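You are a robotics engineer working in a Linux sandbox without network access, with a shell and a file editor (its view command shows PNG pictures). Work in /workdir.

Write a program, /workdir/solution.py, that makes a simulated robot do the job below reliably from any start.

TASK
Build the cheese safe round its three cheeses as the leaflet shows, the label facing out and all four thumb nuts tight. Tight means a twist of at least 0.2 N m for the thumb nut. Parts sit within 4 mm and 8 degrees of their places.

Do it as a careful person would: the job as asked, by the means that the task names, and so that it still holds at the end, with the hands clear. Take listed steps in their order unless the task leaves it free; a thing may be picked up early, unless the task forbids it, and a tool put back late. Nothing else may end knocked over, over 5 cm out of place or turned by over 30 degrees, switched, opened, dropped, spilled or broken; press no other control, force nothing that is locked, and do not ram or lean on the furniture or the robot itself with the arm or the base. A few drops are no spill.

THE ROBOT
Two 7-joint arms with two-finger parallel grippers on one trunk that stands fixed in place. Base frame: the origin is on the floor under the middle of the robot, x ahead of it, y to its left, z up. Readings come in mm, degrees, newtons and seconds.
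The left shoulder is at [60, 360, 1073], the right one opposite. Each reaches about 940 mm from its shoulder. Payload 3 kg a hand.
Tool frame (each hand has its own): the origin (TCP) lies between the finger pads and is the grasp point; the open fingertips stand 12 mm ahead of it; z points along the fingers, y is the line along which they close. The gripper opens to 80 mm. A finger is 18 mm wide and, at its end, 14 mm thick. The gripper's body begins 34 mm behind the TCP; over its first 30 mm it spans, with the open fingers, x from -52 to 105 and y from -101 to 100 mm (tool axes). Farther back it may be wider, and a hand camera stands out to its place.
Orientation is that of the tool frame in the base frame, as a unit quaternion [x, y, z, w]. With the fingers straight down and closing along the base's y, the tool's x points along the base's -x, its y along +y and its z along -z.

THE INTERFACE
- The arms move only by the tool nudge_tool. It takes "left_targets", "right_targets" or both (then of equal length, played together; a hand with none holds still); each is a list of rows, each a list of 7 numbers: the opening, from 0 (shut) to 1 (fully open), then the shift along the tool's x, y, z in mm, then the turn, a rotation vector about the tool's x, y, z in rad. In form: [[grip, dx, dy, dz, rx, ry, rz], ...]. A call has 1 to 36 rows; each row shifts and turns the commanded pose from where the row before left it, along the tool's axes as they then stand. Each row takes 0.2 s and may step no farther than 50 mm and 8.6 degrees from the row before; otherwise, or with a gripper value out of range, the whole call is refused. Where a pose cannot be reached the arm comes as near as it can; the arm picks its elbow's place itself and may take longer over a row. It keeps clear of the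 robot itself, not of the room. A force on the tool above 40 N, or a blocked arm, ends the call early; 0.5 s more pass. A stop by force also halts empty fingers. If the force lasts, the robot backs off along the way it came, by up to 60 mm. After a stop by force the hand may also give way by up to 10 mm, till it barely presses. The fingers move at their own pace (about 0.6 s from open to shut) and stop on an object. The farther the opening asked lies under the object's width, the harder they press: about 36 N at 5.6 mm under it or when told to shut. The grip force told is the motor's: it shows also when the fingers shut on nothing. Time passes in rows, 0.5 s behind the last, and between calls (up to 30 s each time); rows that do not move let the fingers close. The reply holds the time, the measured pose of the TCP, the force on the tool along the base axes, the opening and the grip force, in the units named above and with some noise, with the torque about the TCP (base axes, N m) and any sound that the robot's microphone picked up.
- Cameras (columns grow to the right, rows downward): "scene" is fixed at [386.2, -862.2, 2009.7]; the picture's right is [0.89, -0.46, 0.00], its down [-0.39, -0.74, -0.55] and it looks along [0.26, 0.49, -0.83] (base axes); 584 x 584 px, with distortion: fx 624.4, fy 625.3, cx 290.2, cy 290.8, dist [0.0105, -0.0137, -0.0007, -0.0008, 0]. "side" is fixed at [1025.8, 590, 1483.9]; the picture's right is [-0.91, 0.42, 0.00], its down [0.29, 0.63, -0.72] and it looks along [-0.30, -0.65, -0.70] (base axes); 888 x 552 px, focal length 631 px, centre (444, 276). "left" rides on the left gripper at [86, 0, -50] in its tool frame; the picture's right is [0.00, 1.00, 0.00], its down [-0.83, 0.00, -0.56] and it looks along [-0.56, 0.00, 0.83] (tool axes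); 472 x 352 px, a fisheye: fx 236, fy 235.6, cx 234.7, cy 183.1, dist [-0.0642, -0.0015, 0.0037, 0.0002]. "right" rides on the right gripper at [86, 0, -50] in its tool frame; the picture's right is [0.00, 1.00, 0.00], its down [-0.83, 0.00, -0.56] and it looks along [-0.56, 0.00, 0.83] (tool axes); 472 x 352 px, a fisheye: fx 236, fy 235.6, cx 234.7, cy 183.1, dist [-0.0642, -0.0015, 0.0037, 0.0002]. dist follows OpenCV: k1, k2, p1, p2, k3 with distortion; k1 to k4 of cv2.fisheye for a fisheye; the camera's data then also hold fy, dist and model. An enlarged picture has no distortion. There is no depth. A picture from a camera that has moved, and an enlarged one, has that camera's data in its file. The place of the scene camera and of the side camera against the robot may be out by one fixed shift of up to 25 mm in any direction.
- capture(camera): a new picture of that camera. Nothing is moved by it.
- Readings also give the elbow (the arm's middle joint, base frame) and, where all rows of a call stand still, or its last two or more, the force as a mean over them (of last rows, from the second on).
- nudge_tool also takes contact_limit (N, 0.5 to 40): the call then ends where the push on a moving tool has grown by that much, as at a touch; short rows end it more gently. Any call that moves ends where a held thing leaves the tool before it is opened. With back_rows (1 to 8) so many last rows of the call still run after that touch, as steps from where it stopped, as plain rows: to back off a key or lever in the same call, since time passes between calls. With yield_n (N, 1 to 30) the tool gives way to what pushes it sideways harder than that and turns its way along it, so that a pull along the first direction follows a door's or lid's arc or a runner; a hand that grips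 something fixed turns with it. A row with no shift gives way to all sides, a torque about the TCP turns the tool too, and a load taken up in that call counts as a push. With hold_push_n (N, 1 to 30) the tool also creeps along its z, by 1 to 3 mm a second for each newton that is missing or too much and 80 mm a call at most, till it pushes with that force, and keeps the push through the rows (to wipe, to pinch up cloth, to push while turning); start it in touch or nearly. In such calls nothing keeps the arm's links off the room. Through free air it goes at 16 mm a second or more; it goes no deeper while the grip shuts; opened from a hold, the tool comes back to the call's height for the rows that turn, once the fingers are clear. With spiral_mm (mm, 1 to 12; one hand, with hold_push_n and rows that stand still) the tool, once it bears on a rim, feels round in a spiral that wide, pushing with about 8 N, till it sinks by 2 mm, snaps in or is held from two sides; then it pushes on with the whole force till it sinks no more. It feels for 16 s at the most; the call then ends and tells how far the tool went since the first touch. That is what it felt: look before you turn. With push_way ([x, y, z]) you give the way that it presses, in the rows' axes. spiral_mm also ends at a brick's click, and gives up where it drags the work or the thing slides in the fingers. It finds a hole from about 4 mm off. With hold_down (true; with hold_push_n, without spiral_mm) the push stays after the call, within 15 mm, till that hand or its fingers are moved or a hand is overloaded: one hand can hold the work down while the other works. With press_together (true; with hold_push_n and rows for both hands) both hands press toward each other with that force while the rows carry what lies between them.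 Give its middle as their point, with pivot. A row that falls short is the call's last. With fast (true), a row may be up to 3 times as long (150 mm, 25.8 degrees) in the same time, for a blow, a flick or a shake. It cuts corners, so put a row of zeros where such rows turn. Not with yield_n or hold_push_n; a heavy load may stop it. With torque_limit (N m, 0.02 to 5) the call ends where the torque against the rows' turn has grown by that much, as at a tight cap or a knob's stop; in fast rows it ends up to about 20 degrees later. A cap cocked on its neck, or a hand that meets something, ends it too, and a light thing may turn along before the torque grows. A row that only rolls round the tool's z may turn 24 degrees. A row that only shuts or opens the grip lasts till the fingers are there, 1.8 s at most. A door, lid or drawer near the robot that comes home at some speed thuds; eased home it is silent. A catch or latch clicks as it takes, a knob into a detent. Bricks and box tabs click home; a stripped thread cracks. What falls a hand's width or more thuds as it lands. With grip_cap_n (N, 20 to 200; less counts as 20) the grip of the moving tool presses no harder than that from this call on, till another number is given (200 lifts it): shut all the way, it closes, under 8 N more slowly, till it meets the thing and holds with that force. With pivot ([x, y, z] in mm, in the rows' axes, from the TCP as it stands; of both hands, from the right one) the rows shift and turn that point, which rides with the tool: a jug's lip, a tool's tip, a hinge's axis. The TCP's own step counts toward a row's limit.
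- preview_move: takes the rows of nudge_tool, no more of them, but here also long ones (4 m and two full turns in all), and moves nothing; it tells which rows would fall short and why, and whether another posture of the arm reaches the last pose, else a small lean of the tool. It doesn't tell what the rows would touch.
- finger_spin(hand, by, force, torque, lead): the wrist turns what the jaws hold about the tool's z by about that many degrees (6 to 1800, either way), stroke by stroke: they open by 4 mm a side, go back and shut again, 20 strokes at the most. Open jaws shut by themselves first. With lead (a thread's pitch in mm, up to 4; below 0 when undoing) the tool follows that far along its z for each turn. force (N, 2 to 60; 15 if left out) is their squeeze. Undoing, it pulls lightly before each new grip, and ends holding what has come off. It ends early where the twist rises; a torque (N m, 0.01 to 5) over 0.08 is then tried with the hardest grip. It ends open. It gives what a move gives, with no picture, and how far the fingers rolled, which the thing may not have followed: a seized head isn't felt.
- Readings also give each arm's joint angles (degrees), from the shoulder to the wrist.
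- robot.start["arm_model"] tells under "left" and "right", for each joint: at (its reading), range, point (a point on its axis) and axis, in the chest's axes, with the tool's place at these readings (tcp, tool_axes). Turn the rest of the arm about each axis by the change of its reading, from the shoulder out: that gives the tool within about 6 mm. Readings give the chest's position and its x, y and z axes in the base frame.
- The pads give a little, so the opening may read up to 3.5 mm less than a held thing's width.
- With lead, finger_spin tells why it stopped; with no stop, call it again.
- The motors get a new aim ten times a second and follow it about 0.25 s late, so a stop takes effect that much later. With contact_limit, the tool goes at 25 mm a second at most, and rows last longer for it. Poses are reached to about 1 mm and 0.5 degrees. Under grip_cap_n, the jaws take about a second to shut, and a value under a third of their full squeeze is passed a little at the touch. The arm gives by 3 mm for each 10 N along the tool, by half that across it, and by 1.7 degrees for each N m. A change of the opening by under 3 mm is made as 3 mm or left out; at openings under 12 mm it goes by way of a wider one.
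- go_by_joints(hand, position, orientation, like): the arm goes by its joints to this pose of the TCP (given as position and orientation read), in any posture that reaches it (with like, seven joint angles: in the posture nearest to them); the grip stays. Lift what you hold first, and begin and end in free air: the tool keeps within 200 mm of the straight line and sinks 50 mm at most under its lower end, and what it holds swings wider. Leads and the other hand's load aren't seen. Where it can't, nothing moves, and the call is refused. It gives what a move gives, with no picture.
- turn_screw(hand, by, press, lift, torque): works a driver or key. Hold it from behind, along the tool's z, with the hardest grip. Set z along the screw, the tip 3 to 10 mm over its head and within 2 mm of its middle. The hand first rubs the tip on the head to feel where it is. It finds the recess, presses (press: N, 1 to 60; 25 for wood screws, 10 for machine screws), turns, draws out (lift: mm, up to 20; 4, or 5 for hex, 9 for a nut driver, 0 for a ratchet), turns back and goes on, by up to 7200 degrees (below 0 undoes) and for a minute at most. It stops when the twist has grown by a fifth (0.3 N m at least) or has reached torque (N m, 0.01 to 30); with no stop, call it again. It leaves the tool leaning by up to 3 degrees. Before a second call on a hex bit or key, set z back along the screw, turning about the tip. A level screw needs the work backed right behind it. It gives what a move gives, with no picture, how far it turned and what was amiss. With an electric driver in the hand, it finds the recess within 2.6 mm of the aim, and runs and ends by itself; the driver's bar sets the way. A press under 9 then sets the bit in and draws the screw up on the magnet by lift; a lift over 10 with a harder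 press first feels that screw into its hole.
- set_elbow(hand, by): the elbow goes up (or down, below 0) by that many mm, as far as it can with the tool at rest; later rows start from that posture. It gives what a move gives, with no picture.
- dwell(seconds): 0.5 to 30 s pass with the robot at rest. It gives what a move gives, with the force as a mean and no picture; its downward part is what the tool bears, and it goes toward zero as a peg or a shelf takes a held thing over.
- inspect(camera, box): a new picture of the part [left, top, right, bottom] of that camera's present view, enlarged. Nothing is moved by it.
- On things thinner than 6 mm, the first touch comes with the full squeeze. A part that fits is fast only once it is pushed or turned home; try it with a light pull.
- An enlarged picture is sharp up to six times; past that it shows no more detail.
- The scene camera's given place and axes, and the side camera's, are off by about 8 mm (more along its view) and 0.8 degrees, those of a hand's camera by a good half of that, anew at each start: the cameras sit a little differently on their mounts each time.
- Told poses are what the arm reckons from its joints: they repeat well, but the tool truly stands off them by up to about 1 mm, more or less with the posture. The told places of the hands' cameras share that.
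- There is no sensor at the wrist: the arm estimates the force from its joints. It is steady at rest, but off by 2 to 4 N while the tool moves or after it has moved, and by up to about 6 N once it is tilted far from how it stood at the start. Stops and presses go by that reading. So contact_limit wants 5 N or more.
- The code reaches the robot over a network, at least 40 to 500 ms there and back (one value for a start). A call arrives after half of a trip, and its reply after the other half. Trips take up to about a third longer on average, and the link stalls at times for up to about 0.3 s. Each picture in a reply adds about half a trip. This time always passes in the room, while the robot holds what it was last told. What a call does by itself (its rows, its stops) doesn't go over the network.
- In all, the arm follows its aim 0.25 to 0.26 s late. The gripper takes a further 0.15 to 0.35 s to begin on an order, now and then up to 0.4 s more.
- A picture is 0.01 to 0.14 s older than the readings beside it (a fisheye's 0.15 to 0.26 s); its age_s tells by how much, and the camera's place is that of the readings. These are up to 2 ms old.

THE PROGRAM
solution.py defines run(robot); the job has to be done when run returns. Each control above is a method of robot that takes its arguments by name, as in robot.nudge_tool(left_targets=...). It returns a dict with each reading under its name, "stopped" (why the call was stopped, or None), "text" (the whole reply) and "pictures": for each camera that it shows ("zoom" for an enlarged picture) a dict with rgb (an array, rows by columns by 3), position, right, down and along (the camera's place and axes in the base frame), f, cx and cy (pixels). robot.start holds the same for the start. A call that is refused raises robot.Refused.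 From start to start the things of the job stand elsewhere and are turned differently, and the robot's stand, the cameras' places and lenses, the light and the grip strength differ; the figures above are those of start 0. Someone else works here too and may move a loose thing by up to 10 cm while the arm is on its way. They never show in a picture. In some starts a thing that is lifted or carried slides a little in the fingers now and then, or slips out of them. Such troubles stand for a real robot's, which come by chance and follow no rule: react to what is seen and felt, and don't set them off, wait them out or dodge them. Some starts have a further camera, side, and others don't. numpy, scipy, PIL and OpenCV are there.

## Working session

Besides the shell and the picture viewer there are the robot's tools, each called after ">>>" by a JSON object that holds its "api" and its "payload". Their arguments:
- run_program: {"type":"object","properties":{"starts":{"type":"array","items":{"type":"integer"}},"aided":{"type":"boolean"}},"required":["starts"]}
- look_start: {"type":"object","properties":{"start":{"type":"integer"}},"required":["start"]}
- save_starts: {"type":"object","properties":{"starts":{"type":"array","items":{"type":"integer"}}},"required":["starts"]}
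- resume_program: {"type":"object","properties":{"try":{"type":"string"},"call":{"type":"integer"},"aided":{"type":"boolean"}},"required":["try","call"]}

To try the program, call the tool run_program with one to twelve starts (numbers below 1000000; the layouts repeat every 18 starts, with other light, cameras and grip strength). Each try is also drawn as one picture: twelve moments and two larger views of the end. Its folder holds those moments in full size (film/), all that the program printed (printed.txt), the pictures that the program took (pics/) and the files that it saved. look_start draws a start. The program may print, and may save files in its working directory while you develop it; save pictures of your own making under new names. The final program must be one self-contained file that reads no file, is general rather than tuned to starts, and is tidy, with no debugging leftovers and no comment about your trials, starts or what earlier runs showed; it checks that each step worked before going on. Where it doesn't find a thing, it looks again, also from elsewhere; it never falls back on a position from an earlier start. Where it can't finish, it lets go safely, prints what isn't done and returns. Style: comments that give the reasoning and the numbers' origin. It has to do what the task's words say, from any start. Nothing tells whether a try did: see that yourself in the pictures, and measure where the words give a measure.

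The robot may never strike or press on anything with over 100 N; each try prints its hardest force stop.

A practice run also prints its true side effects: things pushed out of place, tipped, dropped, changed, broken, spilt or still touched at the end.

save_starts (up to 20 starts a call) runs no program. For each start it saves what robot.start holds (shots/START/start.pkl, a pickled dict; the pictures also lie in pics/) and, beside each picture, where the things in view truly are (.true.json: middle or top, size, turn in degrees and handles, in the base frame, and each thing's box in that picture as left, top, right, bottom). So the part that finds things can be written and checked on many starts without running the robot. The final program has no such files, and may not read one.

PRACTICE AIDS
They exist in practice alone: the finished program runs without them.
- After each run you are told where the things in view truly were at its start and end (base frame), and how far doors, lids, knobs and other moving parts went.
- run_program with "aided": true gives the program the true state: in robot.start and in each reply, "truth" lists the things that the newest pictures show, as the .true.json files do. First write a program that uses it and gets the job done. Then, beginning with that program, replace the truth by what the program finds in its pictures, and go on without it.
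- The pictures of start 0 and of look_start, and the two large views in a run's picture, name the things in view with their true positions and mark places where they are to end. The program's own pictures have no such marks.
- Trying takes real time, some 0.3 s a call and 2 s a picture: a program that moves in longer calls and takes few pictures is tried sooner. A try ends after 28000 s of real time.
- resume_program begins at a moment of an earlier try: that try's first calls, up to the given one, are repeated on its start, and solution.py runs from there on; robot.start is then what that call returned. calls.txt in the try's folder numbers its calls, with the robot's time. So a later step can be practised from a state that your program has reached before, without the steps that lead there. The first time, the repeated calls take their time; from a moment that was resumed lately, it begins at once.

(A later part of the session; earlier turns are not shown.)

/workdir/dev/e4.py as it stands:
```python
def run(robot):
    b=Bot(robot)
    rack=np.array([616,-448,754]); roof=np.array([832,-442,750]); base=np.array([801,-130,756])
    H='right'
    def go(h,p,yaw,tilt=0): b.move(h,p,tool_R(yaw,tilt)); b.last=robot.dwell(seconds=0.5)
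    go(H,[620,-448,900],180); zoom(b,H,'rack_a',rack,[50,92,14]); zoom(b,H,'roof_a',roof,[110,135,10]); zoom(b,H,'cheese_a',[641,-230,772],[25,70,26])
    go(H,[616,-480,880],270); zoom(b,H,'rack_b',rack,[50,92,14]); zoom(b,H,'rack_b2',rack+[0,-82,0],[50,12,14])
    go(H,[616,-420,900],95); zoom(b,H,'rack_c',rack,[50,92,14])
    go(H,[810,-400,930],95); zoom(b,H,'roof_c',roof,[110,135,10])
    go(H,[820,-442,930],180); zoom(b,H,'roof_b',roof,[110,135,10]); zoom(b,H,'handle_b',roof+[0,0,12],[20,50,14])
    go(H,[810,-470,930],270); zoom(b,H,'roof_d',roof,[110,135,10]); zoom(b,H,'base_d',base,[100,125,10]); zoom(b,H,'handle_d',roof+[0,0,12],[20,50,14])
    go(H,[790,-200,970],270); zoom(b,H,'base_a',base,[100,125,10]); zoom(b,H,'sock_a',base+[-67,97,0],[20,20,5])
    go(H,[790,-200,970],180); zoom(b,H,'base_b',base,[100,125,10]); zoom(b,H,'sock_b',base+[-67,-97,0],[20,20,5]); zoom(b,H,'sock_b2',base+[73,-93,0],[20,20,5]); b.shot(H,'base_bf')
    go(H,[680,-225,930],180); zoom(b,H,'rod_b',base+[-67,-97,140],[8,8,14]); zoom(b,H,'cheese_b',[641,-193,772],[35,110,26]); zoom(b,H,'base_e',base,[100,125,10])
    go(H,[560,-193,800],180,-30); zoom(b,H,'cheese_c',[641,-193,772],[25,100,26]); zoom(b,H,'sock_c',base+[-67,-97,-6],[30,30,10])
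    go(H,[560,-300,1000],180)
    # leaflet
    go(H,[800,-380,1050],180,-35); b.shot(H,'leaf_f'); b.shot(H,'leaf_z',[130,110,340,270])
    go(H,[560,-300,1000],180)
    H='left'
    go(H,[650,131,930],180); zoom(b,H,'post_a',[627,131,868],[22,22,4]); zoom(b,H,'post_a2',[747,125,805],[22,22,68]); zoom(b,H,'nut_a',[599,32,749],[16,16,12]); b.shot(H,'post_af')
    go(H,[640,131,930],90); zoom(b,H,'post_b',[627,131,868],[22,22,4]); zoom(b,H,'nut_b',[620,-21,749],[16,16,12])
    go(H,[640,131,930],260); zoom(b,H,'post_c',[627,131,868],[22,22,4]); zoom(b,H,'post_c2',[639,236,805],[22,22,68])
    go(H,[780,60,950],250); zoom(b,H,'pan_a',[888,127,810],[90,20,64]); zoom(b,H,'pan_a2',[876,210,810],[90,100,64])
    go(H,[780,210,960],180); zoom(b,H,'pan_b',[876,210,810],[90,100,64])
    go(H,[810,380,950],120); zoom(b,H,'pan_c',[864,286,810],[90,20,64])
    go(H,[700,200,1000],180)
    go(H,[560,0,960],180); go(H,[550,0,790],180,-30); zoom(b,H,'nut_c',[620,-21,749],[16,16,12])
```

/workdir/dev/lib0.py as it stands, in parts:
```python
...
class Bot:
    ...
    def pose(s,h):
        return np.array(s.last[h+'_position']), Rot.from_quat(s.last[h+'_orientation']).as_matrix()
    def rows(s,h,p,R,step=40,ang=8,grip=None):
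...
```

View /tmp/a.png

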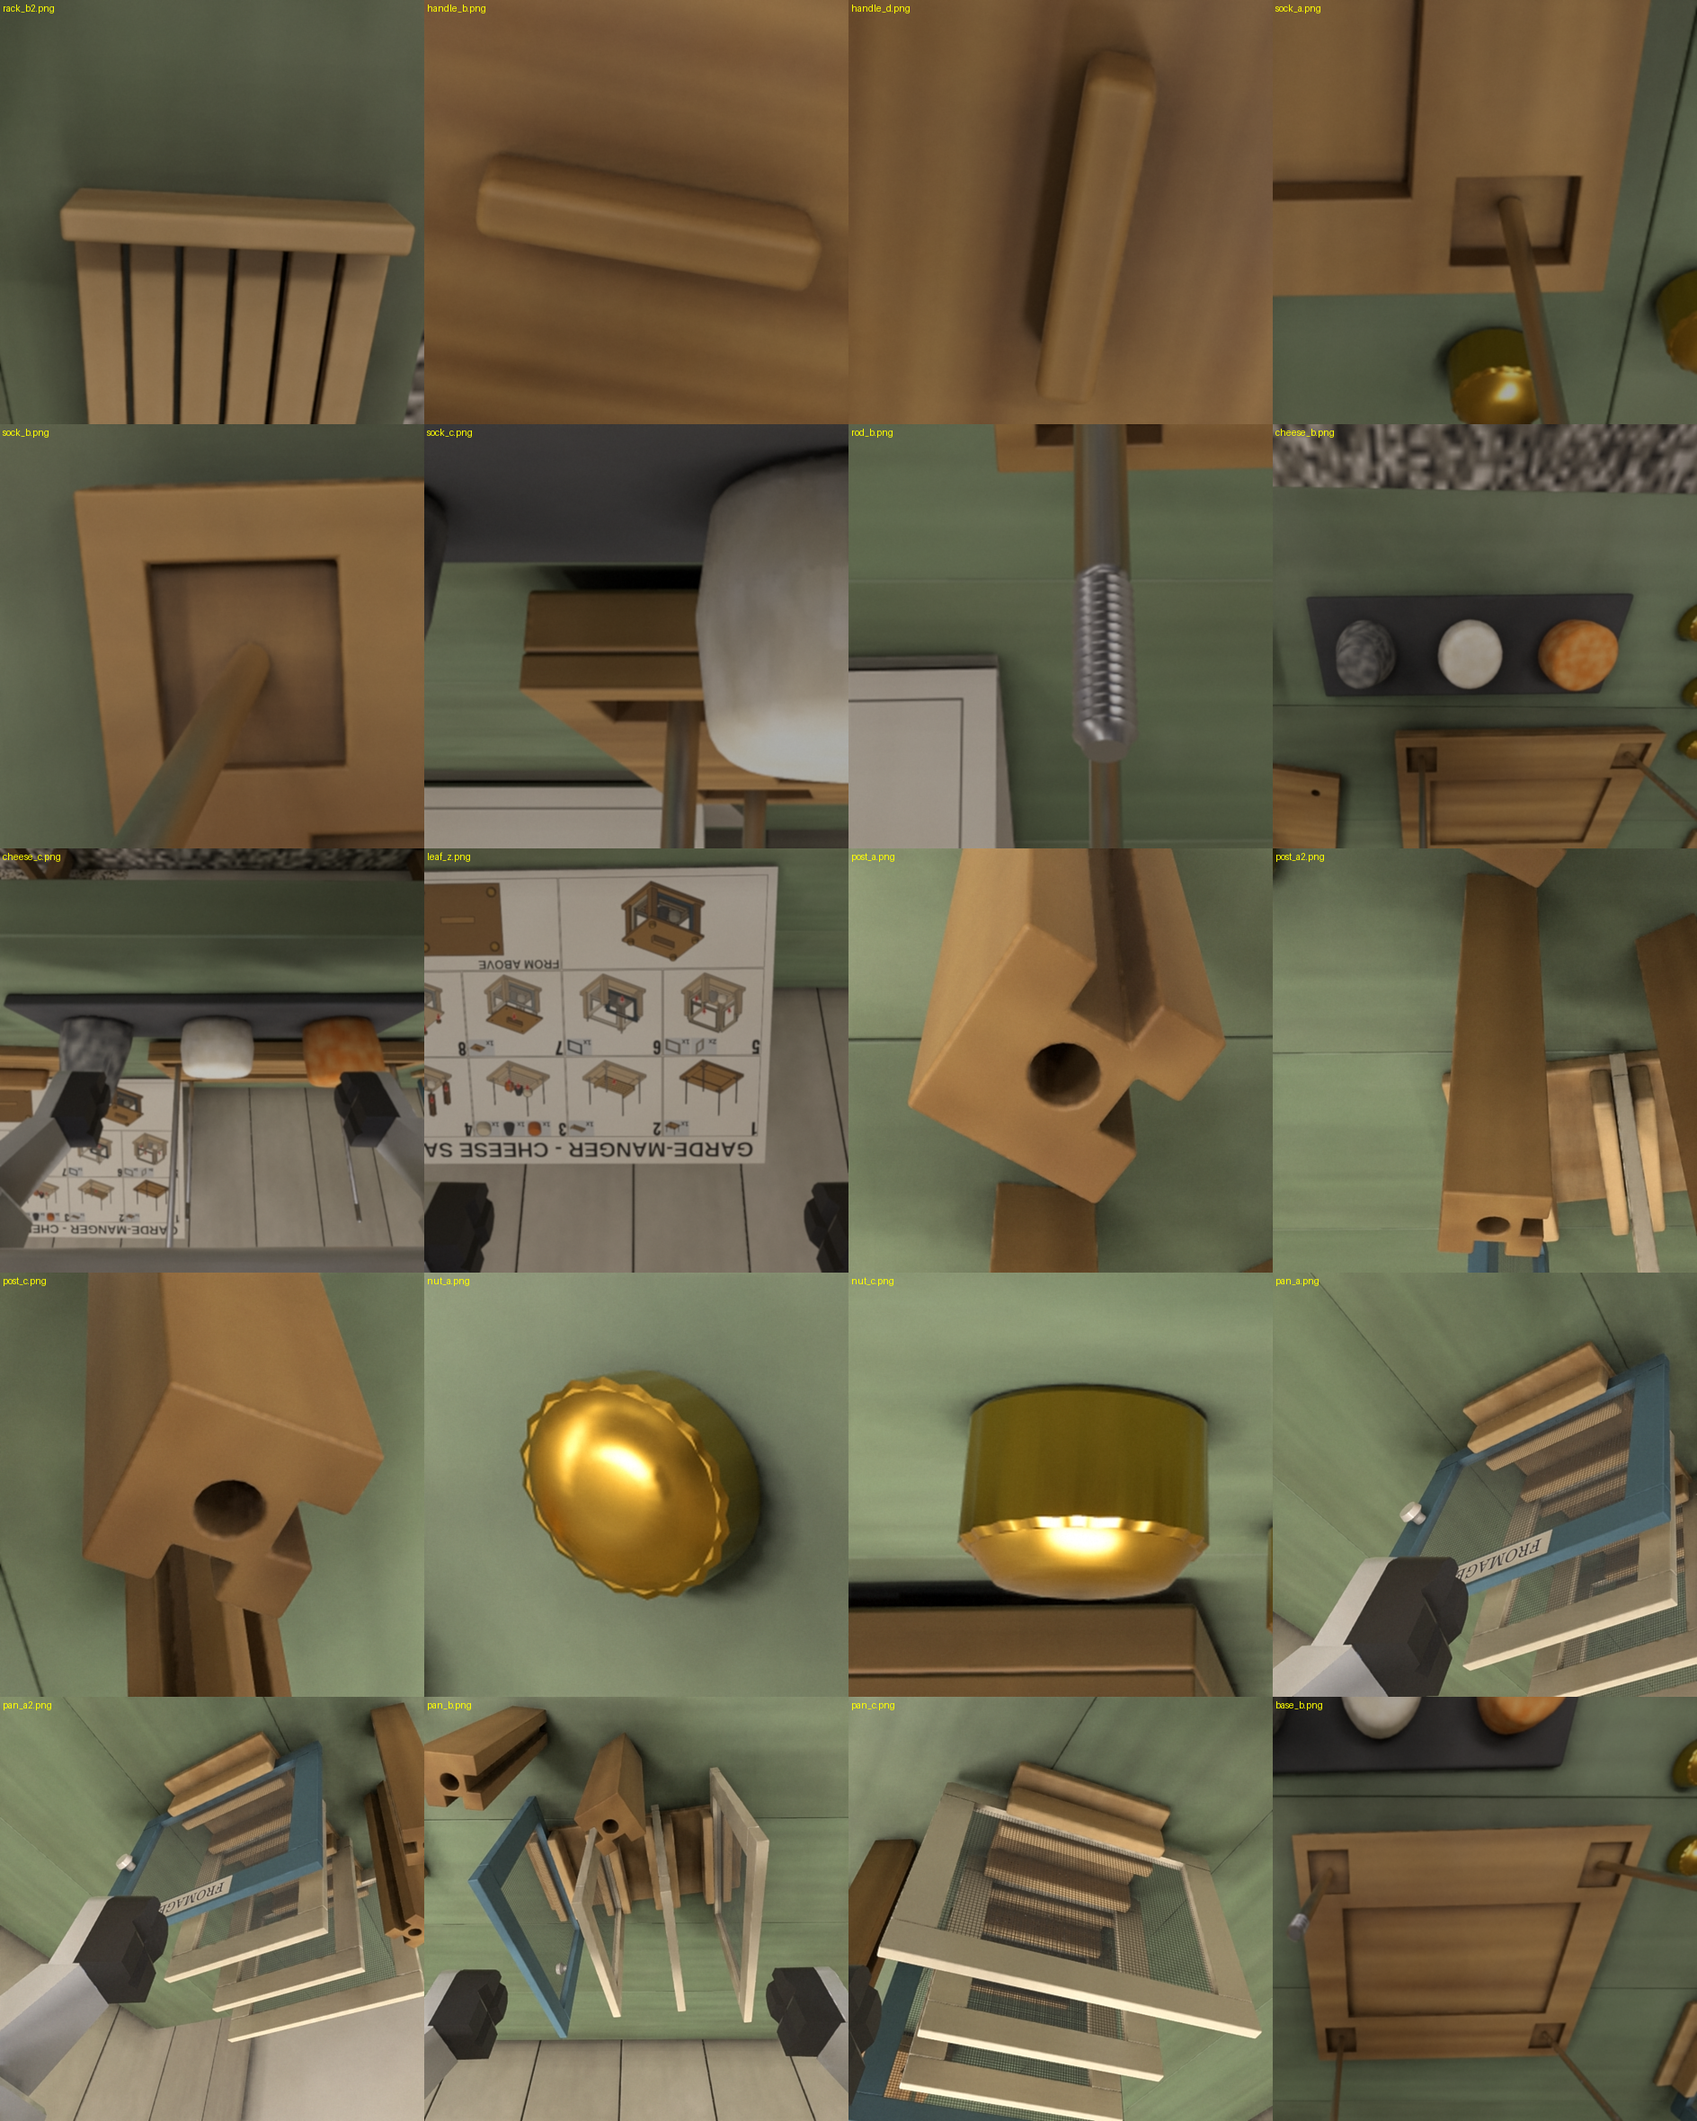

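```bash
cd /workdir/dev; cat > geo.py <<'EOF'
import cv2
import numpy as np
from scipy.spatial.transform import Rotation

# ----------------------------------------------------------------------------
# Poses: 4 x 4 matrices in the base frame, mm
# ----------------------------------------------------------------------------

UP = np.array([0.0, 0.0, 1.0])


def frame(position=(0, 0, 0), axes=np.eye(3)):
    pose = np.eye(4)
    pose[:3, :3], pose[:3, 3] = axes, position
    return pose


def turn(axis, degrees):
    return frame(axes=Rotation.from_euler(axis, degrees, degrees=True).as_matrix())


def shift(x=0.0, y=0.0, z=0.0):
    return frame((x, y, z))


def placed(x, y, z, yaw):
    return shift(x, y, z) @ turn("z", yaw)


def from_step(step):
    """The pose of a small step: three shifts, then a rotation vector."""
    return frame(step[:3], Rotation.from_rotvec(step[3:]).as_matrix())


def to_step(pose):
    return np.r_[pose[:3, 3], Rotation.from_matrix(pose[:3, :3]).as_rotvec()]


def inverse(pose):
    return frame(-pose[:3, :3].T @ pose[:3, 3], pose[:3, :3].T)


def apply(pose, points):
    return np.asarray(points, float) @ pose[:3, :3].T + pose[:3, 3]


def wrap(degrees):
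    return (degrees + 180.0) % 360.0 - 180.0


def yaw_of(pose):
    return float(np.degrees(np.arctan2(pose[1, 0], pose[0, 0])))


def tilt_of(pose):
    return float(np.degrees(np.arccos(np.clip(pose[2, 2], -1, 1))))


def gap(a, b):
    """Distance (mm) and angle (degrees) between two poses."""
    step = to_step(inverse(a) @ b)
    return float(np.linalg.norm(step[:3])), float(np.degrees(np.linalg.norm(step[3:])))


def between(a, b, share):
    return a @ from_step(share * to_step(inverse(a) @ b))


def corners(low, high):
    return np.array([[x, y, z] for x in (low[0], high[0]) for y in (low[1], high[1])
                     for z in (low[2], high[2])], float)
EOF
cat > meas.py <<'EOF'
# dev tool: fit dimensions + camera calibration by edges
exec(open('/workdir/dev/geo.py').read())
import pickle
from scipy.optimize import least_squares
def load(path):
    p,r=pickle.load(open(path,'rb'))
    p['T']=frame(p['position'],Rotation.from_matrix(np.column_stack([p['right'],p['down'],p['along']])).as_matrix())
    p['img']=cv2.GaussianBlur(p['rgb'].astype(np.float32),(0,0),0.7); return p
def proj(p,C,X):
    Q=apply(inverse(p['T']@from_step(C)),X)
    if p.get('model')=='fisheye':
        r=np.hypot(Q[:,0],Q[:,1]);th=np.arctan2(r,Q[:,2]);k=p['dist']
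        d=th*(1+k[0]*th**2+k[1]*th**4+k[2]*th**6+k[3]*th**8)/r
        return np.column_stack([p['cx']+p['f']*d*Q[:,0],p['cy']+p['fy']*d*Q[:,1]])
    return np.column_stack([p['cx']+p['f']*Q[:,0]/Q[:,2],p['cy']+p['f']*Q[:,1]/Q[:,2]])
def loop(P,z): return [((*P[i],z),(*P[(i+1)%len(P)],z)) for i in range(len(P))]
def rect(a,b,z,c=(0,0)): return loop([(c[0]-a,c[1]-b),(c[0]+a,c[1]-b),(c[0]+a,c[1]+b),(c[0]-a,c[1]+b)],z)
def circ(r,z,c=(0,0),n=24): return loop([(c[0]+r*np.cos(t),c[1]+r*np.sin(t)) for t in np.arange(n)*2*np.pi/n],z)
def samp(E,ns):
    P=[];T=[]
    for (a,b),n in zip(E,ns):
        a=np.array(a,float);b=np.array(b,float);t=(np.arange(n)+.5)/n
        P.append(a+t[:,None]*(b-a));T.append(np.tile((b-a)/np.linalg.norm(b-a),(n,1)))
    return np.vstack(P),np.vstack(T)
def fitdims(views,model,x0,names,C0,free_cal,ranges=(4,2,1,1),spacing=4,viewnoise=0.3,out=None):
    x=np.array(x0,float);nx=len(x);C=np.array(C0,float);V=np.zeros((len(views),6))
    ns=[max(1,int(np.linalg.norm(np.subtract(a,b))/spacing)) for a,b in model(x)]
    for rg in ranges:
        P,T=samp(model(x),ns);M=[]
        for p,v in zip(views,V):
            u=proj(p,C+v,P);t=proj(p,C+v,P+T*.1)-u;t/=np.linalg.norm(t,axis=1)[:,None];n=t[:,::-1]*[1,-1]
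            sc=p['f']/np.linalg.norm(P-p['position'],axis=1)
            R=int(np.ceil(rg*np.median(sc)))+2;o=np.arange(-R,R+.1,.5)
            pr=0
            for k in(-1.5,0,1.5):
                g=(u+k*t)[:,None]+o[None,:,None]*n[:,None]
                pr=pr+cv2.remap(p['img'],g[...,0].astype('f4'),g[...,1].astype('f4'),cv2.INTER_LINEAR,borderMode=cv2.BORDER_REPLICATE)/3
            s=np.linalg.norm(pr[:,2:]-pr[:,:-2],axis=2);oo=o[1:-1]
            pk=np.zeros_like(s);pk[:,1:-1]=(s[:,1:-1]>=s[:,2:])&(s[:,1:-1]>s[:,:-2])
            j=np.argmax(pk*s/(1+(oo/R*2)**2),1).clip(1,len(oo)-2);i=np.arange(len(P))
            a,b,c=s[i,j-1],s[i,j],s[i,j+1];d=oo[j]+.25*(a-c)/np.minimum(a-2*b+c,-1e-6)
            h,w=p['img'].shape[:2]
            ok=(pk[i,j]>0)&(b>2.5)&(u[:,0]>R)&(u[:,0]<w-R)&(u[:,1]>R)&(u[:,1]<h-R)&(apply(inverse(p['T']),P)[:,2]>10)
            M.append((ok,n[ok],(u+n*d[:,None])[ok],sc[ok]))
        def res(z):
            P,_=samp(model(z[:nx]),ns);c=z[nx:nx+6];vv=z[nx+6:].reshape(-1,6)
            r=[((proj(p,c+v,P[ok])-m)*n).sum(1)/sc for p,v,(ok,n,m,sc) in zip(views,vv,M)]
            sg=np.array([1,1,1,.002,.002,.002])
            return np.concatenate(r+[(z[:nx]-x0)*.01,(c-C0)/sg*(.02 if free_cal else 50),(vv/sg/viewnoise*.5).ravel()])
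        z=least_squares(res,np.r_[x,C,V.ravel()],loss='cauchy' if rg<3 else 'soft_l1',f_scale=.15*rg,x_scale=np.r_[np.ones(nx),np.tile([1,1,1,.005,.005,.005],len(views)+1)],max_nfev=15).x
        x,C,V=z[:nx],z[nx:nx+6],z[nx+6:].reshape(-1,6)
    print(dict(zip(names,np.round(x,2).tolist())));print('cal',C[:3].round(2),np.degrees(C[3:]).round(2),'res',np.median(abs(res(z))).round(3),'viewshift',np.abs(V[:,:3]).max().round(2))
    if out:
        P,_=samp(model(x),ns);ims=[]
        for p,v in zip(views,V):
            im=np.zeros((472,472,3),'u1');im[:len(p['rgb'])]=p['rgb']
            for q in proj(p,C+v,P):
                if abs(q).max()<2000: cv2.circle(im,(int(q[0]*16),int(q[1]*16)),12,(255,0,255),-1,cv2.LINE_AA,4)
            ims.append(im)
        while len(ims)%4: ims.append(ims[0]*0)
        cv2.imwrite(out,np.vstack([np.hstack(ims[i:i+4]) for i in range(0,len(ims),4)])[...,::-1])
    return x,C
def put(E,x,y,yaw,z=740):
    T=placed(x,y,z,yaw);return [(apply(T,a),apply(T,b)) for a,b in E]
S4=[(1,1),(1,-1),(-1,1),(-1,-1)]
EOF
cat > m1.py <<'EOF'
exec(open('/workdir/dev/meas.py').read())
D='/workdir/runs/006_start0/'
views=[load(D+n+'.pkl') for n in 'roof_a roof_b roof_c roof_d base_a base_b base_d base_e'.split()]
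def model(x):
    E=put(rect(118,93,x[6])+sum([circ(x[10],x[6],(a*x[8],b*x[9]),8) for a,b in S4],[]),*x[:3])
    E+=put(rect(118,93,x[7])+rect(x[11],x[12],x[7])+sum([rect(x[13],x[13],x[7],(a*x[14],b*x[15])) for a,b in S4],[]),*x[3:6])
    return E
x,C=fitdims(views,model,[832,-442,-101,801,-130,-88,10,16,95,70,4.5,87.5,46.5,14.5,95,70],'rx ry ryaw bx by byaw roofz basez hu hv hr ru rv sock su sv'.split(),np.zeros(6),True,ranges=(9,6,4,2,1,1),out='/tmp/a.png')
np.save('/tmp/CR.npy',C)
EOF
time python3 m1.py
```

```text
{'rx': 831.69, 'ry': -441.99, 'ryaw': -101.01, 'bx': 801.06, 'by': -130.21, 'byaw': -88.41, 'roofz': 10.99, 'basez': 21.05, 'hu': 95.11, 'hv': 69.96, 'hr': 4.46, 'ru': 87.25, 'rv': 46.37, 'sock': 13.9, 'su': 94.98, 'sv': 70.06}
cal [-4.78 -1.11 -4.5 ] [-0.16  0.38 -0.14] res 0.067 viewshift 0.75
real	0m7.157s
user	0m12.073s
sys	0m0.112s
```

View /tmp/a.png

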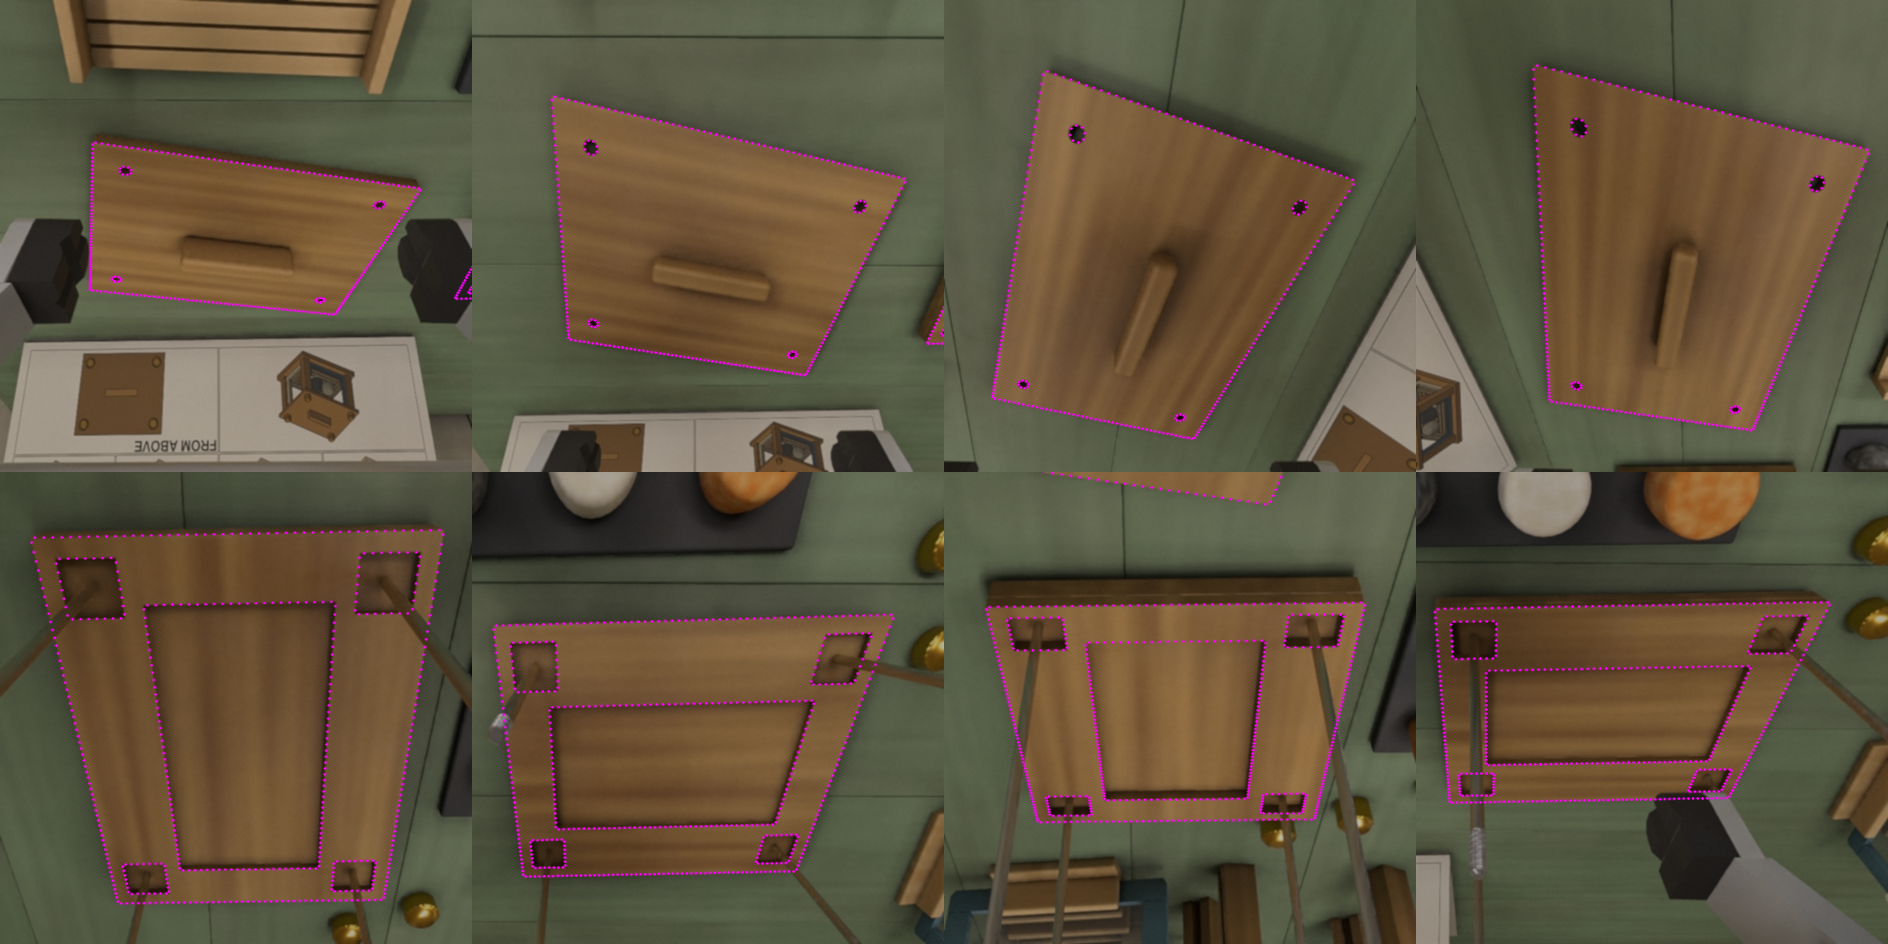

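```bash
cd /workdir/dev; cat > m2.py <<'EOF'
exec(open('/workdir/dev/meas.py').read())
D='/workdir/runs/006_start0/'
L=lambda s:[load(D+n+'.pkl') for n in s.split()]
def model(x):
    E=put(rect(118,93,10)+sum([circ(4.5,10,(a*95,b*70),8) for a,b in S4],[]),*x[:3])
    E+=put(rect(118,93,x[6])+rect(x[7],x[8],x[6])+sum([rect(x[9],x[9],x[6],(a*95,b*70)) for a,b in S4],[]),*x[3:6])
    return E
C=np.load('/tmp/CR.npy')
x,C=fitdims(L('roof_a roof_b roof_c roof_d base_a base_b base_d base_e sock_a sock_b'),model,[831.7,-442,-101,801,-130.2,-88.4,20,87.2,46.3,13.9],'rx ry ryaw bx by byaw basez ru rv sock'.split(),C,True,ranges=(2,1,1))
np.save('/tmp/CR2.npy',C)
def model(x):
    E=[]
    for s in(-1,1): E+=rect(x[3]/2,45,x[4],(s*(86-x[3]/2),0))
    for k in range(6):
        for e in(-1,1):
            v=(k-2.5)*x[6]+e*x[7]/2; E.append(((-60,v,x[5]),(60,v,x[5])))
    return put(E,*x[:3])
fitdims(L('rack_a rack_b rack_b2 rack_c'),model,[616,-448,-92,9,28,12,15.5,12.5],'x y yaw bar barz slatz pitch slatw'.split(),C,False,ranges=(3,2,1,1),out='/tmp/a1.png')
def model(x): return put(rect(x[0],x[1],x[2]),831.7,-442,-101)
fitdims(L('handle_b handle_d roof_a roof_c'),model,[42,7,33],'l w z'.split(),C,False,ranges=(4,2,1),spacing=3,out='/tmp/a2.png')
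def post(g,d,r,z): return loop([(-13,-13),(13,-13),(13,-g),(13-d,-g),(13-d,g),(13,g),(13,13),(g,13),(g,13-d),(-g,13-d),(-g,13),(-13,13)],z)+circ(r,z,n=16)
for y0 in (0,90,180,270):
    p=L('post_a')[0]; P,_=samp(put(post(4,6,4.5,130),627,131,57+y0),[1]*28); print(y0,proj(p,np.zeros(6),P[[3,8]]).round())
EOF
python3 m2.py; python3 -c "
import cv2,numpy as np
cv2.imwrite('/tmp/a.png',np.vstack([cv2.imread('/tmp/a1.png'),cv2.imread('/tmp/a2.png')]))"
```

```text
{'rx': 831.6, 'ry': -441.96, 'ryaw': -101.01, 'bx': 800.89, 'by': -130.1, 'byaw': -88.4, 'basez': 19.98, 'ru': 87.26, 'rv': 46.37, 'sock': 13.91}
cal [-4.74 -1.71 -3.73] [-0.16  0.38 -0.14] res 0.067 viewshift 0.72
{'x': 616.14, 'y': -448.49, 'yaw': -92.31, 'bar': 7.64, 'barz': 27.48, 'slatz': 10.74, 'pitch': 15.42, 'slatw': 12.99}
cal [-4.74 -1.71 -3.73] [-0.16  0.38 -0.14] res 0.049 viewshift 0.62
{'l': 44.41, 'w': 7.95, 'z': 31.62}
cal [-4.74 -1.71 -3.73] [-0.16  0.38 -0.14] res 0.105 viewshift 19.52
0 [[285. 289.]
 [267. 208.]]
90 [[267. 208.]
 [174. 226.]]
180 [[174. 226.]
 [195. 305.]]
270 [[195. 305.]
 [285. 289.]]
```

View /tmp/a.png

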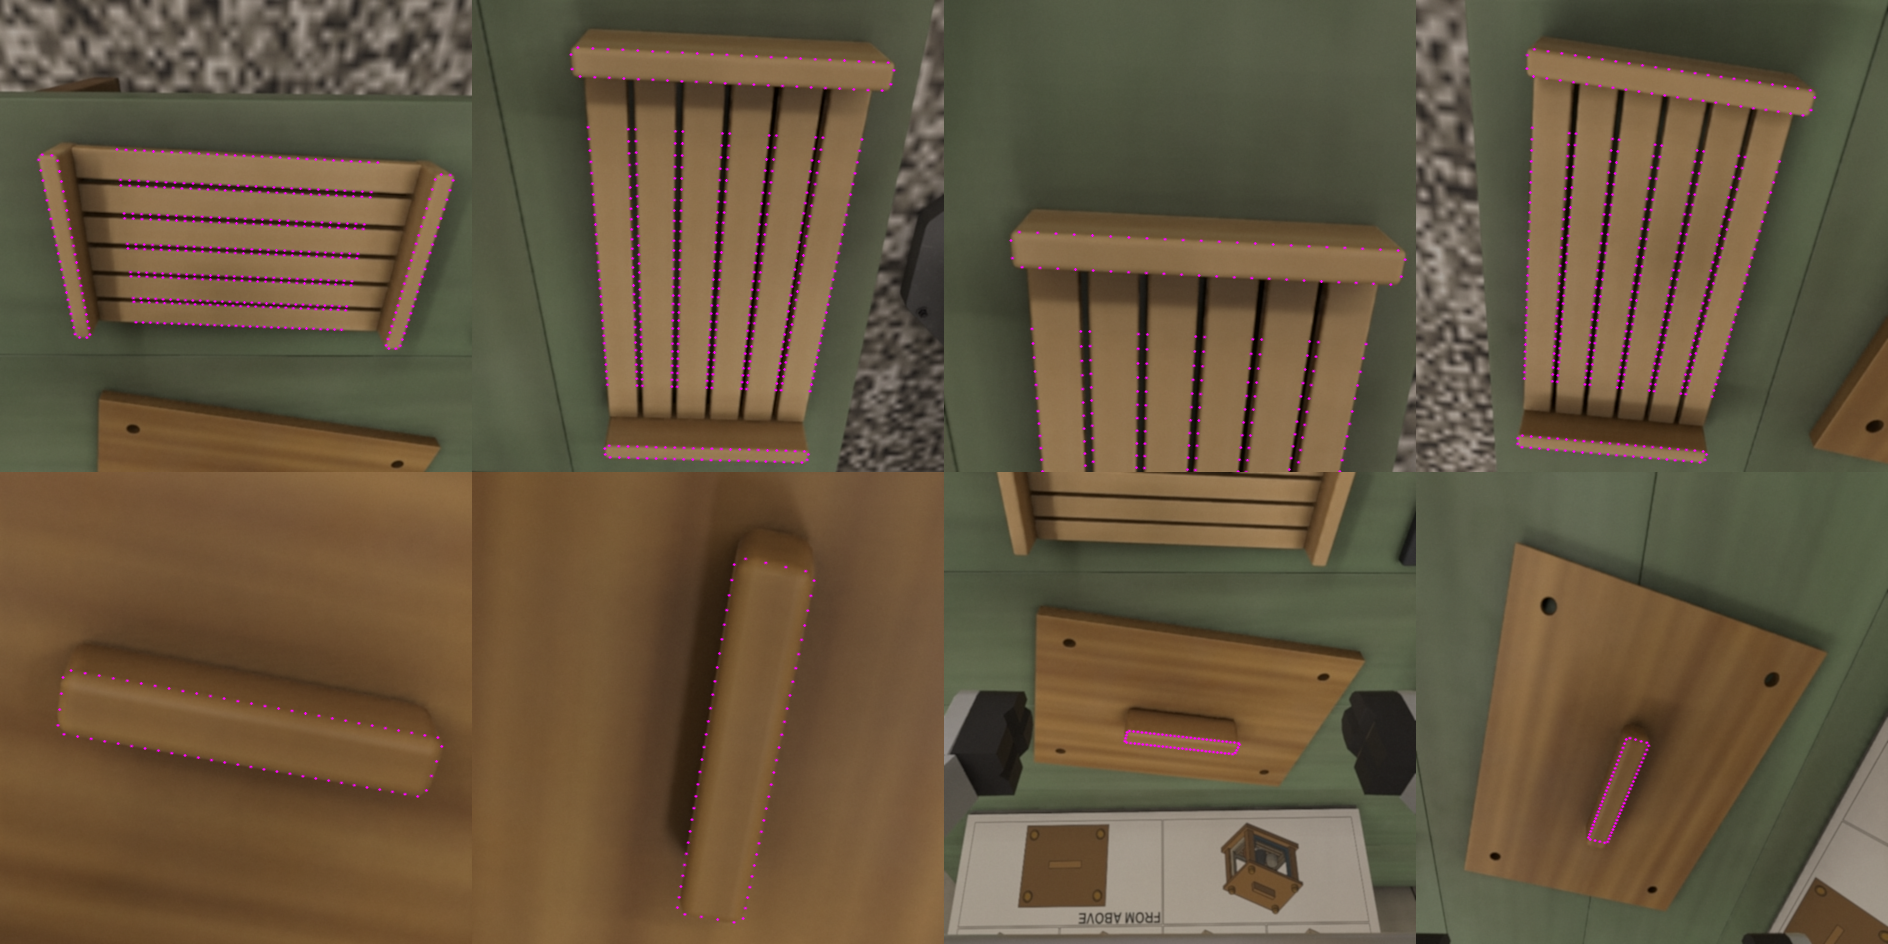

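```bash
cd /workdir/dev; cat > m3.py <<'EOF'
exec(open('/workdir/dev/meas.py').read())
D='/workdir/runs/006_start0/'
L=lambda s,D=D:[load(D+n+'.pkl') for n in s.split()]
def post(g,d,r,z,h=13): return loop([(-h,-h),(h,-h),(h,-g),(h-d,-g),(h-d,g),(h,g),(h,h),(g,h),(g,h-d),(-g,h-d),(-g,h),(-h,h)],z)+circ(r,z,n=16)
def base(x,y,yaw): return put(rect(118,93,20)+rect(87.25,46.35,20)+sum([rect(13.9,13.9,20,(a*95,b*70)) for a,b in S4],[]),x,y,yaw)
S=L('L1 L4 L3','/workdir/runs/005_start0/')
x,C=fitdims(S,lambda x:base(800.9,-130.1,-88.4),[0],['-'],np.zeros(6),True,ranges=(9,6,4,2))
def model(x): return put(post(x[3],x[4],x[5],130),*x[:3])+put(post(x[3],x[4],x[5],130),*x[6:9])+put(post(x[3],x[4],x[5],130),*x[9:12])
x,C=fitdims(L('post_a post_b post_c post_c2 post_a2 post_af'),model,[627,131,57,4.2,6,4.5,747,125,-6,639,236,-154],'x y yaw g d r x2 y2 yaw2 x3 y3 yaw3'.split(),C,True,ranges=(5,3,2,1,.6),spacing=1.5,out='/tmp/a1.png')
np.save('/tmp/CL.npy',C)
# rectified views on vertical planes
def rectify(p,C,O,U,V,w,h,s):
    g=np.mgrid[0:h*s,0:w*s]/s; X=np.array(O)+g[1].reshape(-1,1)*np.array(U)+g[0].reshape(-1,1)*np.array(V)
    u=proj(p,C,X).reshape(h*s,w*s,2).astype('f4'); im=cv2.remap(p['rgb'],u[...,0],u[...,1],cv2.INTER_CUBIC)
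    for k in range(0,w,10): im[::4,k*s]=(255,0,255) if k%50 else (255,255,0)
    for k in range(0,h,10): im[k*s,::4]=(255,0,255) if k%50 else (255,255,0)
    return im
U=np.array([np.cos(np.radians(9)),np.sin(np.radians(9)),0]);N=np.cross([0,0,1],U)
a=rectify(L('pan_a')[0],C,np.array([888,127,880])+N*2.5-100*U,U,[0,0,-1],200,150,4)
b=rectify(L('pan_c')[0],C,np.array([864,286,880])+N*3-100*U,U,[0,0,-1],200,150,4)
CR=np.load('/tmp/CR2.npy')
c=rectify(L('cheese_c')[0],CR,np.array([641,-93,810]),[0,-1,0],[0,0,-1],200,70,4)
d=rectify(L('nut_c')[0],C,np.array([620,-1,770]),[0,-1,0],[0,0,-1],40,35,8)
rod=apply(placed(800.9,-130.1,740,-88.4),[95,-70,0])
e=rectify(L('rod_b')[0],CR,rod+[0,20,175],[0,-1,0],[0,0,-1],40,35,8)
cv2.imwrite('/tmp/a.png',np.vstack([np.hstack([a,b]),np.hstack([c,d,e,np.zeros((280,160,3),'u1')]),cv2.resize(cv2.imread('/tmp/a1.png')[:472,:,::-1],(1600,400))])[...,::-1])
S=L('L0 L1 R0 R1','/workdir/runs/005_start0/')
ims=[]
for p,c in zip(S,[C,C,CR,CR]):
    g=np.mgrid[0:400,0:900]*2.; X=np.column_stack([1250-g[0].ravel(),900-g[1].ravel(),np.full(g[0].size,740)])
    u=proj(p,c,X).reshape(400,900,2).astype('f4'); im=cv2.remap(p['rgb'],u[...,0],u[...,1],cv2.INTER_CUBIC)
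    im[25::50,::3]=255; im[::3,::50]=255; ims.append(im)
cv2.imwrite('/tmp/b.png',np.vstack([ims[0],ims[3]])[...,::-1])
EOF
python3 m3.py
```

```text
{'-': 0.0}
cal [-0.76 -0.    6.78] [-0.07  0.07  0.38] res 0.345 viewshift 4.43
{'x': 627.82, 'y': 132.11, 'yaw': 56.8, 'g': 4.07, 'd': 5.97, 'r': 4.08, 'x2': 747.18, 'y2': 126.23, 'yaw2': -6.56, 'x3': 639.64, 'y3': 237.94, 'yaw3': -153.81}
cal [-0.28  1.31  6.77] [0.22 0.14 0.7 ] res 0.049 viewshift 1.21
```

View /tmp/a.png

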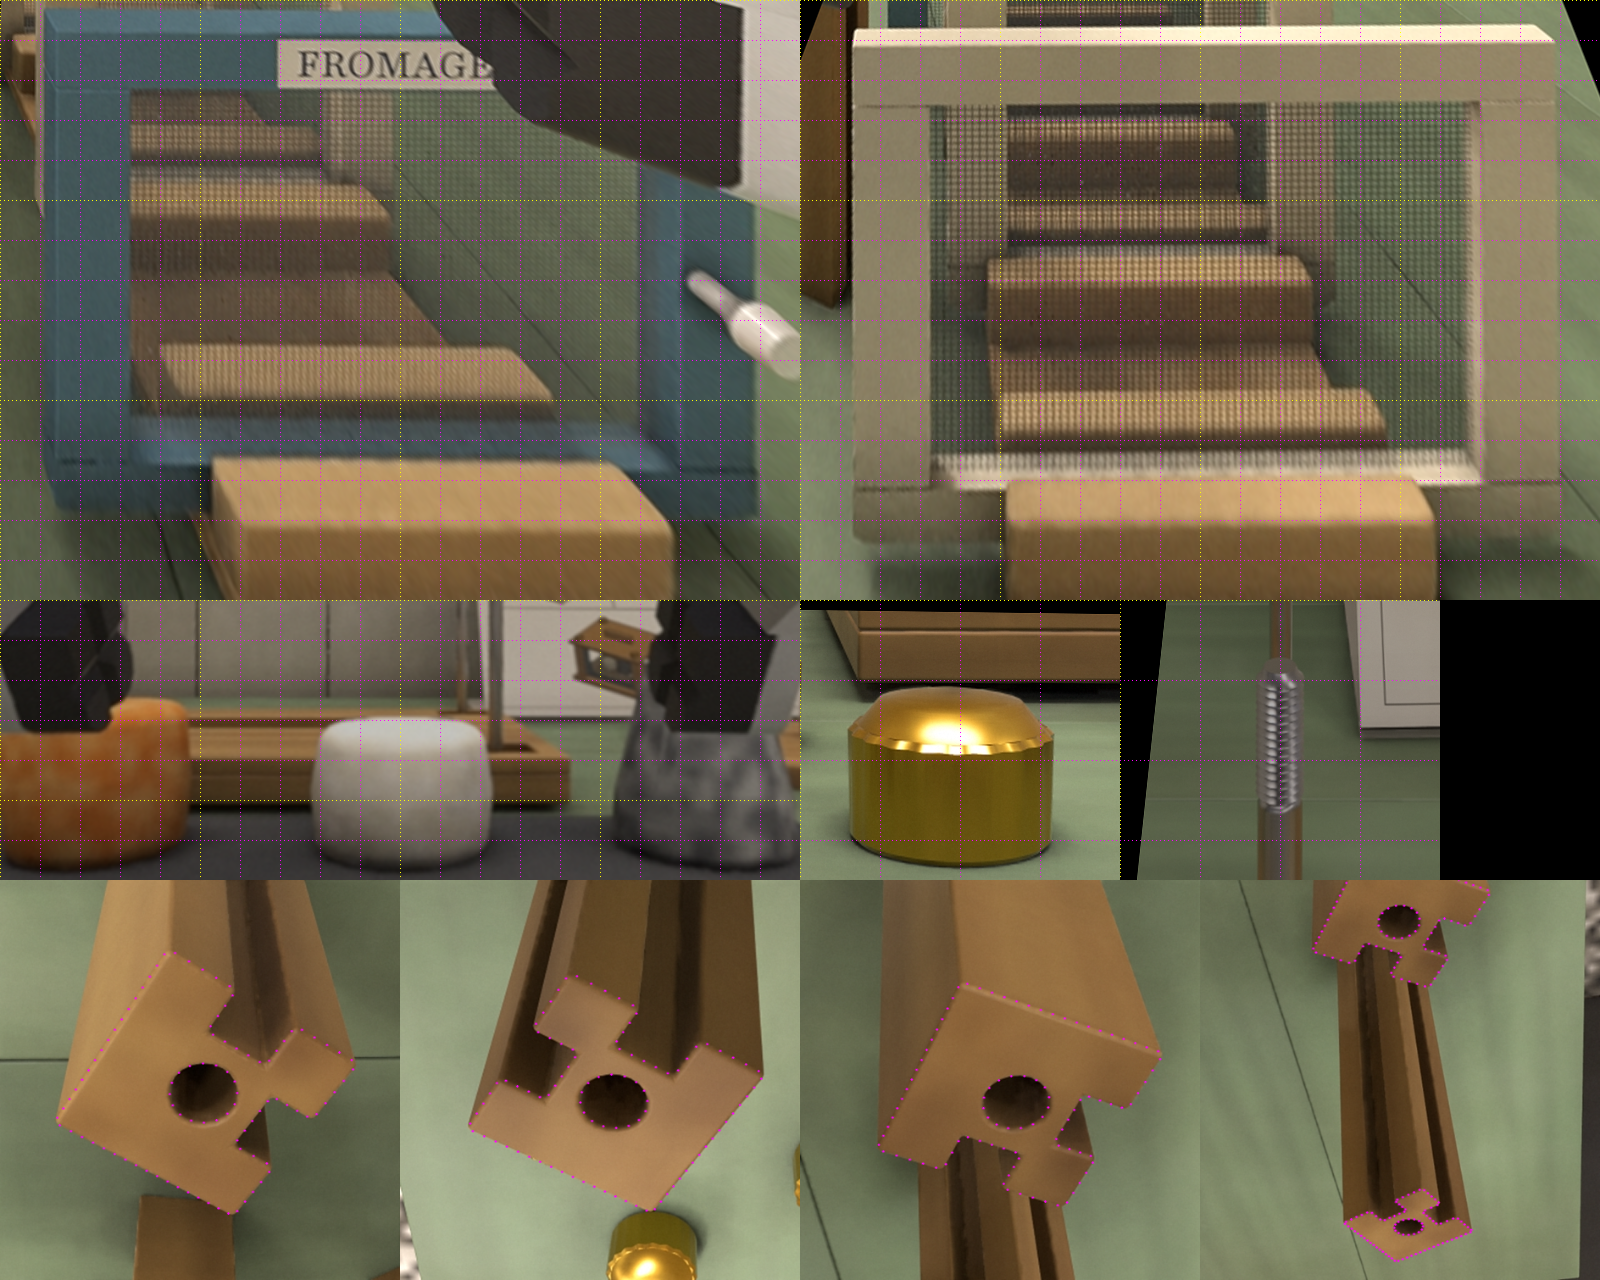

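View /tmp/b.png

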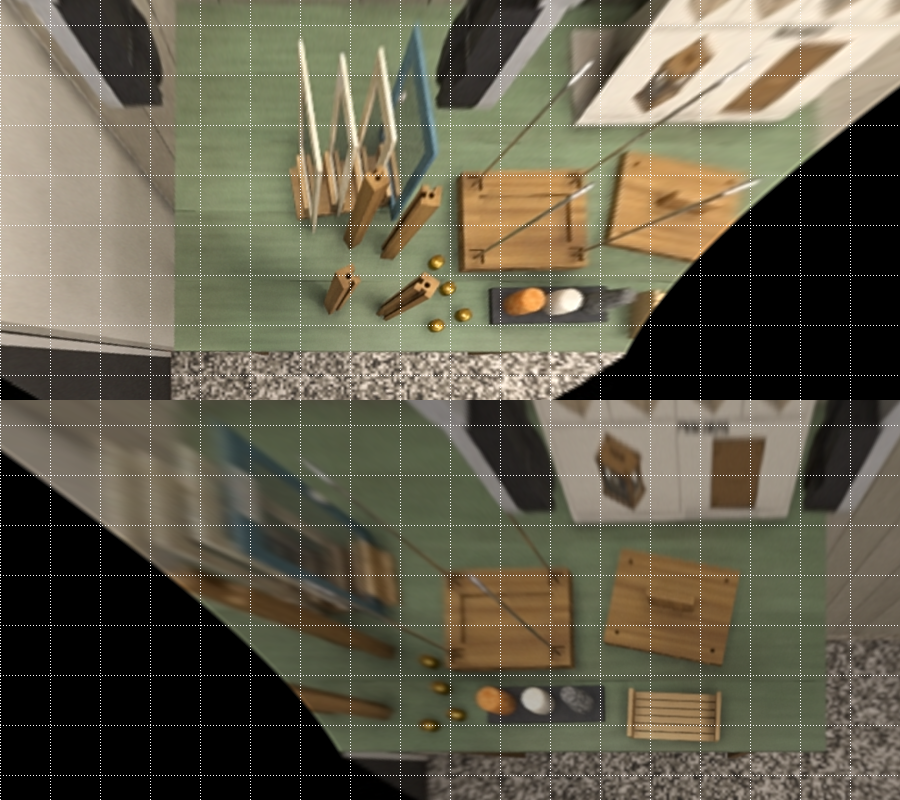

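```bash
cd /workdir
cd dev; cat > m4.py <<'EOF'
exec(open('/workdir/dev/meas.py').read())
import glob
for s in (0,2,14):
  for h,c in (('left','L'),('right','R')):
    A=[]
    for f in sorted(glob.glob(f'/workdir/runs/005_start{s}/{c}?.pkl')):
        p=load(f); r=pickle.load(open(f,'rb'))[1]
        T=frame(r[h+'_position'],Rotation.from_quat(r[h+'_orientation']).as_matrix())
        M=inverse(T)@p['T']; A.append(np.r_[M[:3,3],np.degrees(np.arctan2(-M[0,2],M[2,2])),np.degrees(M[1,2]),np.degrees(M[0,0])])
    print(s,h,np.mean(A,0).round(2),np.std(A,0).round(2))
p=load('/workdir/runs/002_start0/leaf_c.png') if 0 else None
im=cv2.imread('/workdir/runs/002_start0/leaf_c.png')
M=cv2.getRotationMatrix2D((292,292),40,1); im=cv2.warpAffine(im,M,(584,584),flags=cv2.INTER_CUBIC)[280:490,270:510]
im=cv2.resize(im,None,fx=5,fy=5,interpolation=cv2.INTER_CUBIC); cv2.imwrite('/tmp/a.png',im)
EOF
python3 m4.py
```

```text
0 left [ 85.68   0.25 -50.16  34.3    0.15   0.14] [0.74 0.29 0.22 0.07 0.03 0.07]
0 right [ 8.639e+01  4.000e-02 -4.943e+01  3.436e+01  9.000e-02  8.000e-02] [0.26 0.46 0.4  0.13 0.18 0.16]
2 left [ 8.625e+01 -3.200e-01 -5.035e+01  3.427e+01  1.000e-02  8.000e-02] [0.32 0.36 0.22 0.11 0.07 0.04]
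2 right [ 8.610e+01  3.200e-01 -4.958e+01  3.426e+01 -3.000e-02  5.000e-02] [0.36 0.32 0.34 0.08 0.05 0.07]
14 left [ 8.651e+01 -3.000e-01 -5.048e+01  3.418e+01  0.000e+00  4.000e-02] [0.33 0.18 0.18 0.06 0.04 0.15]
14 right [ 8.598e+01  1.200e-01 -4.930e+01  3.423e+01 -0.000e+00  3.000e-02] [0.16 0.73 0.36 0.06 0.12 0.18]
```

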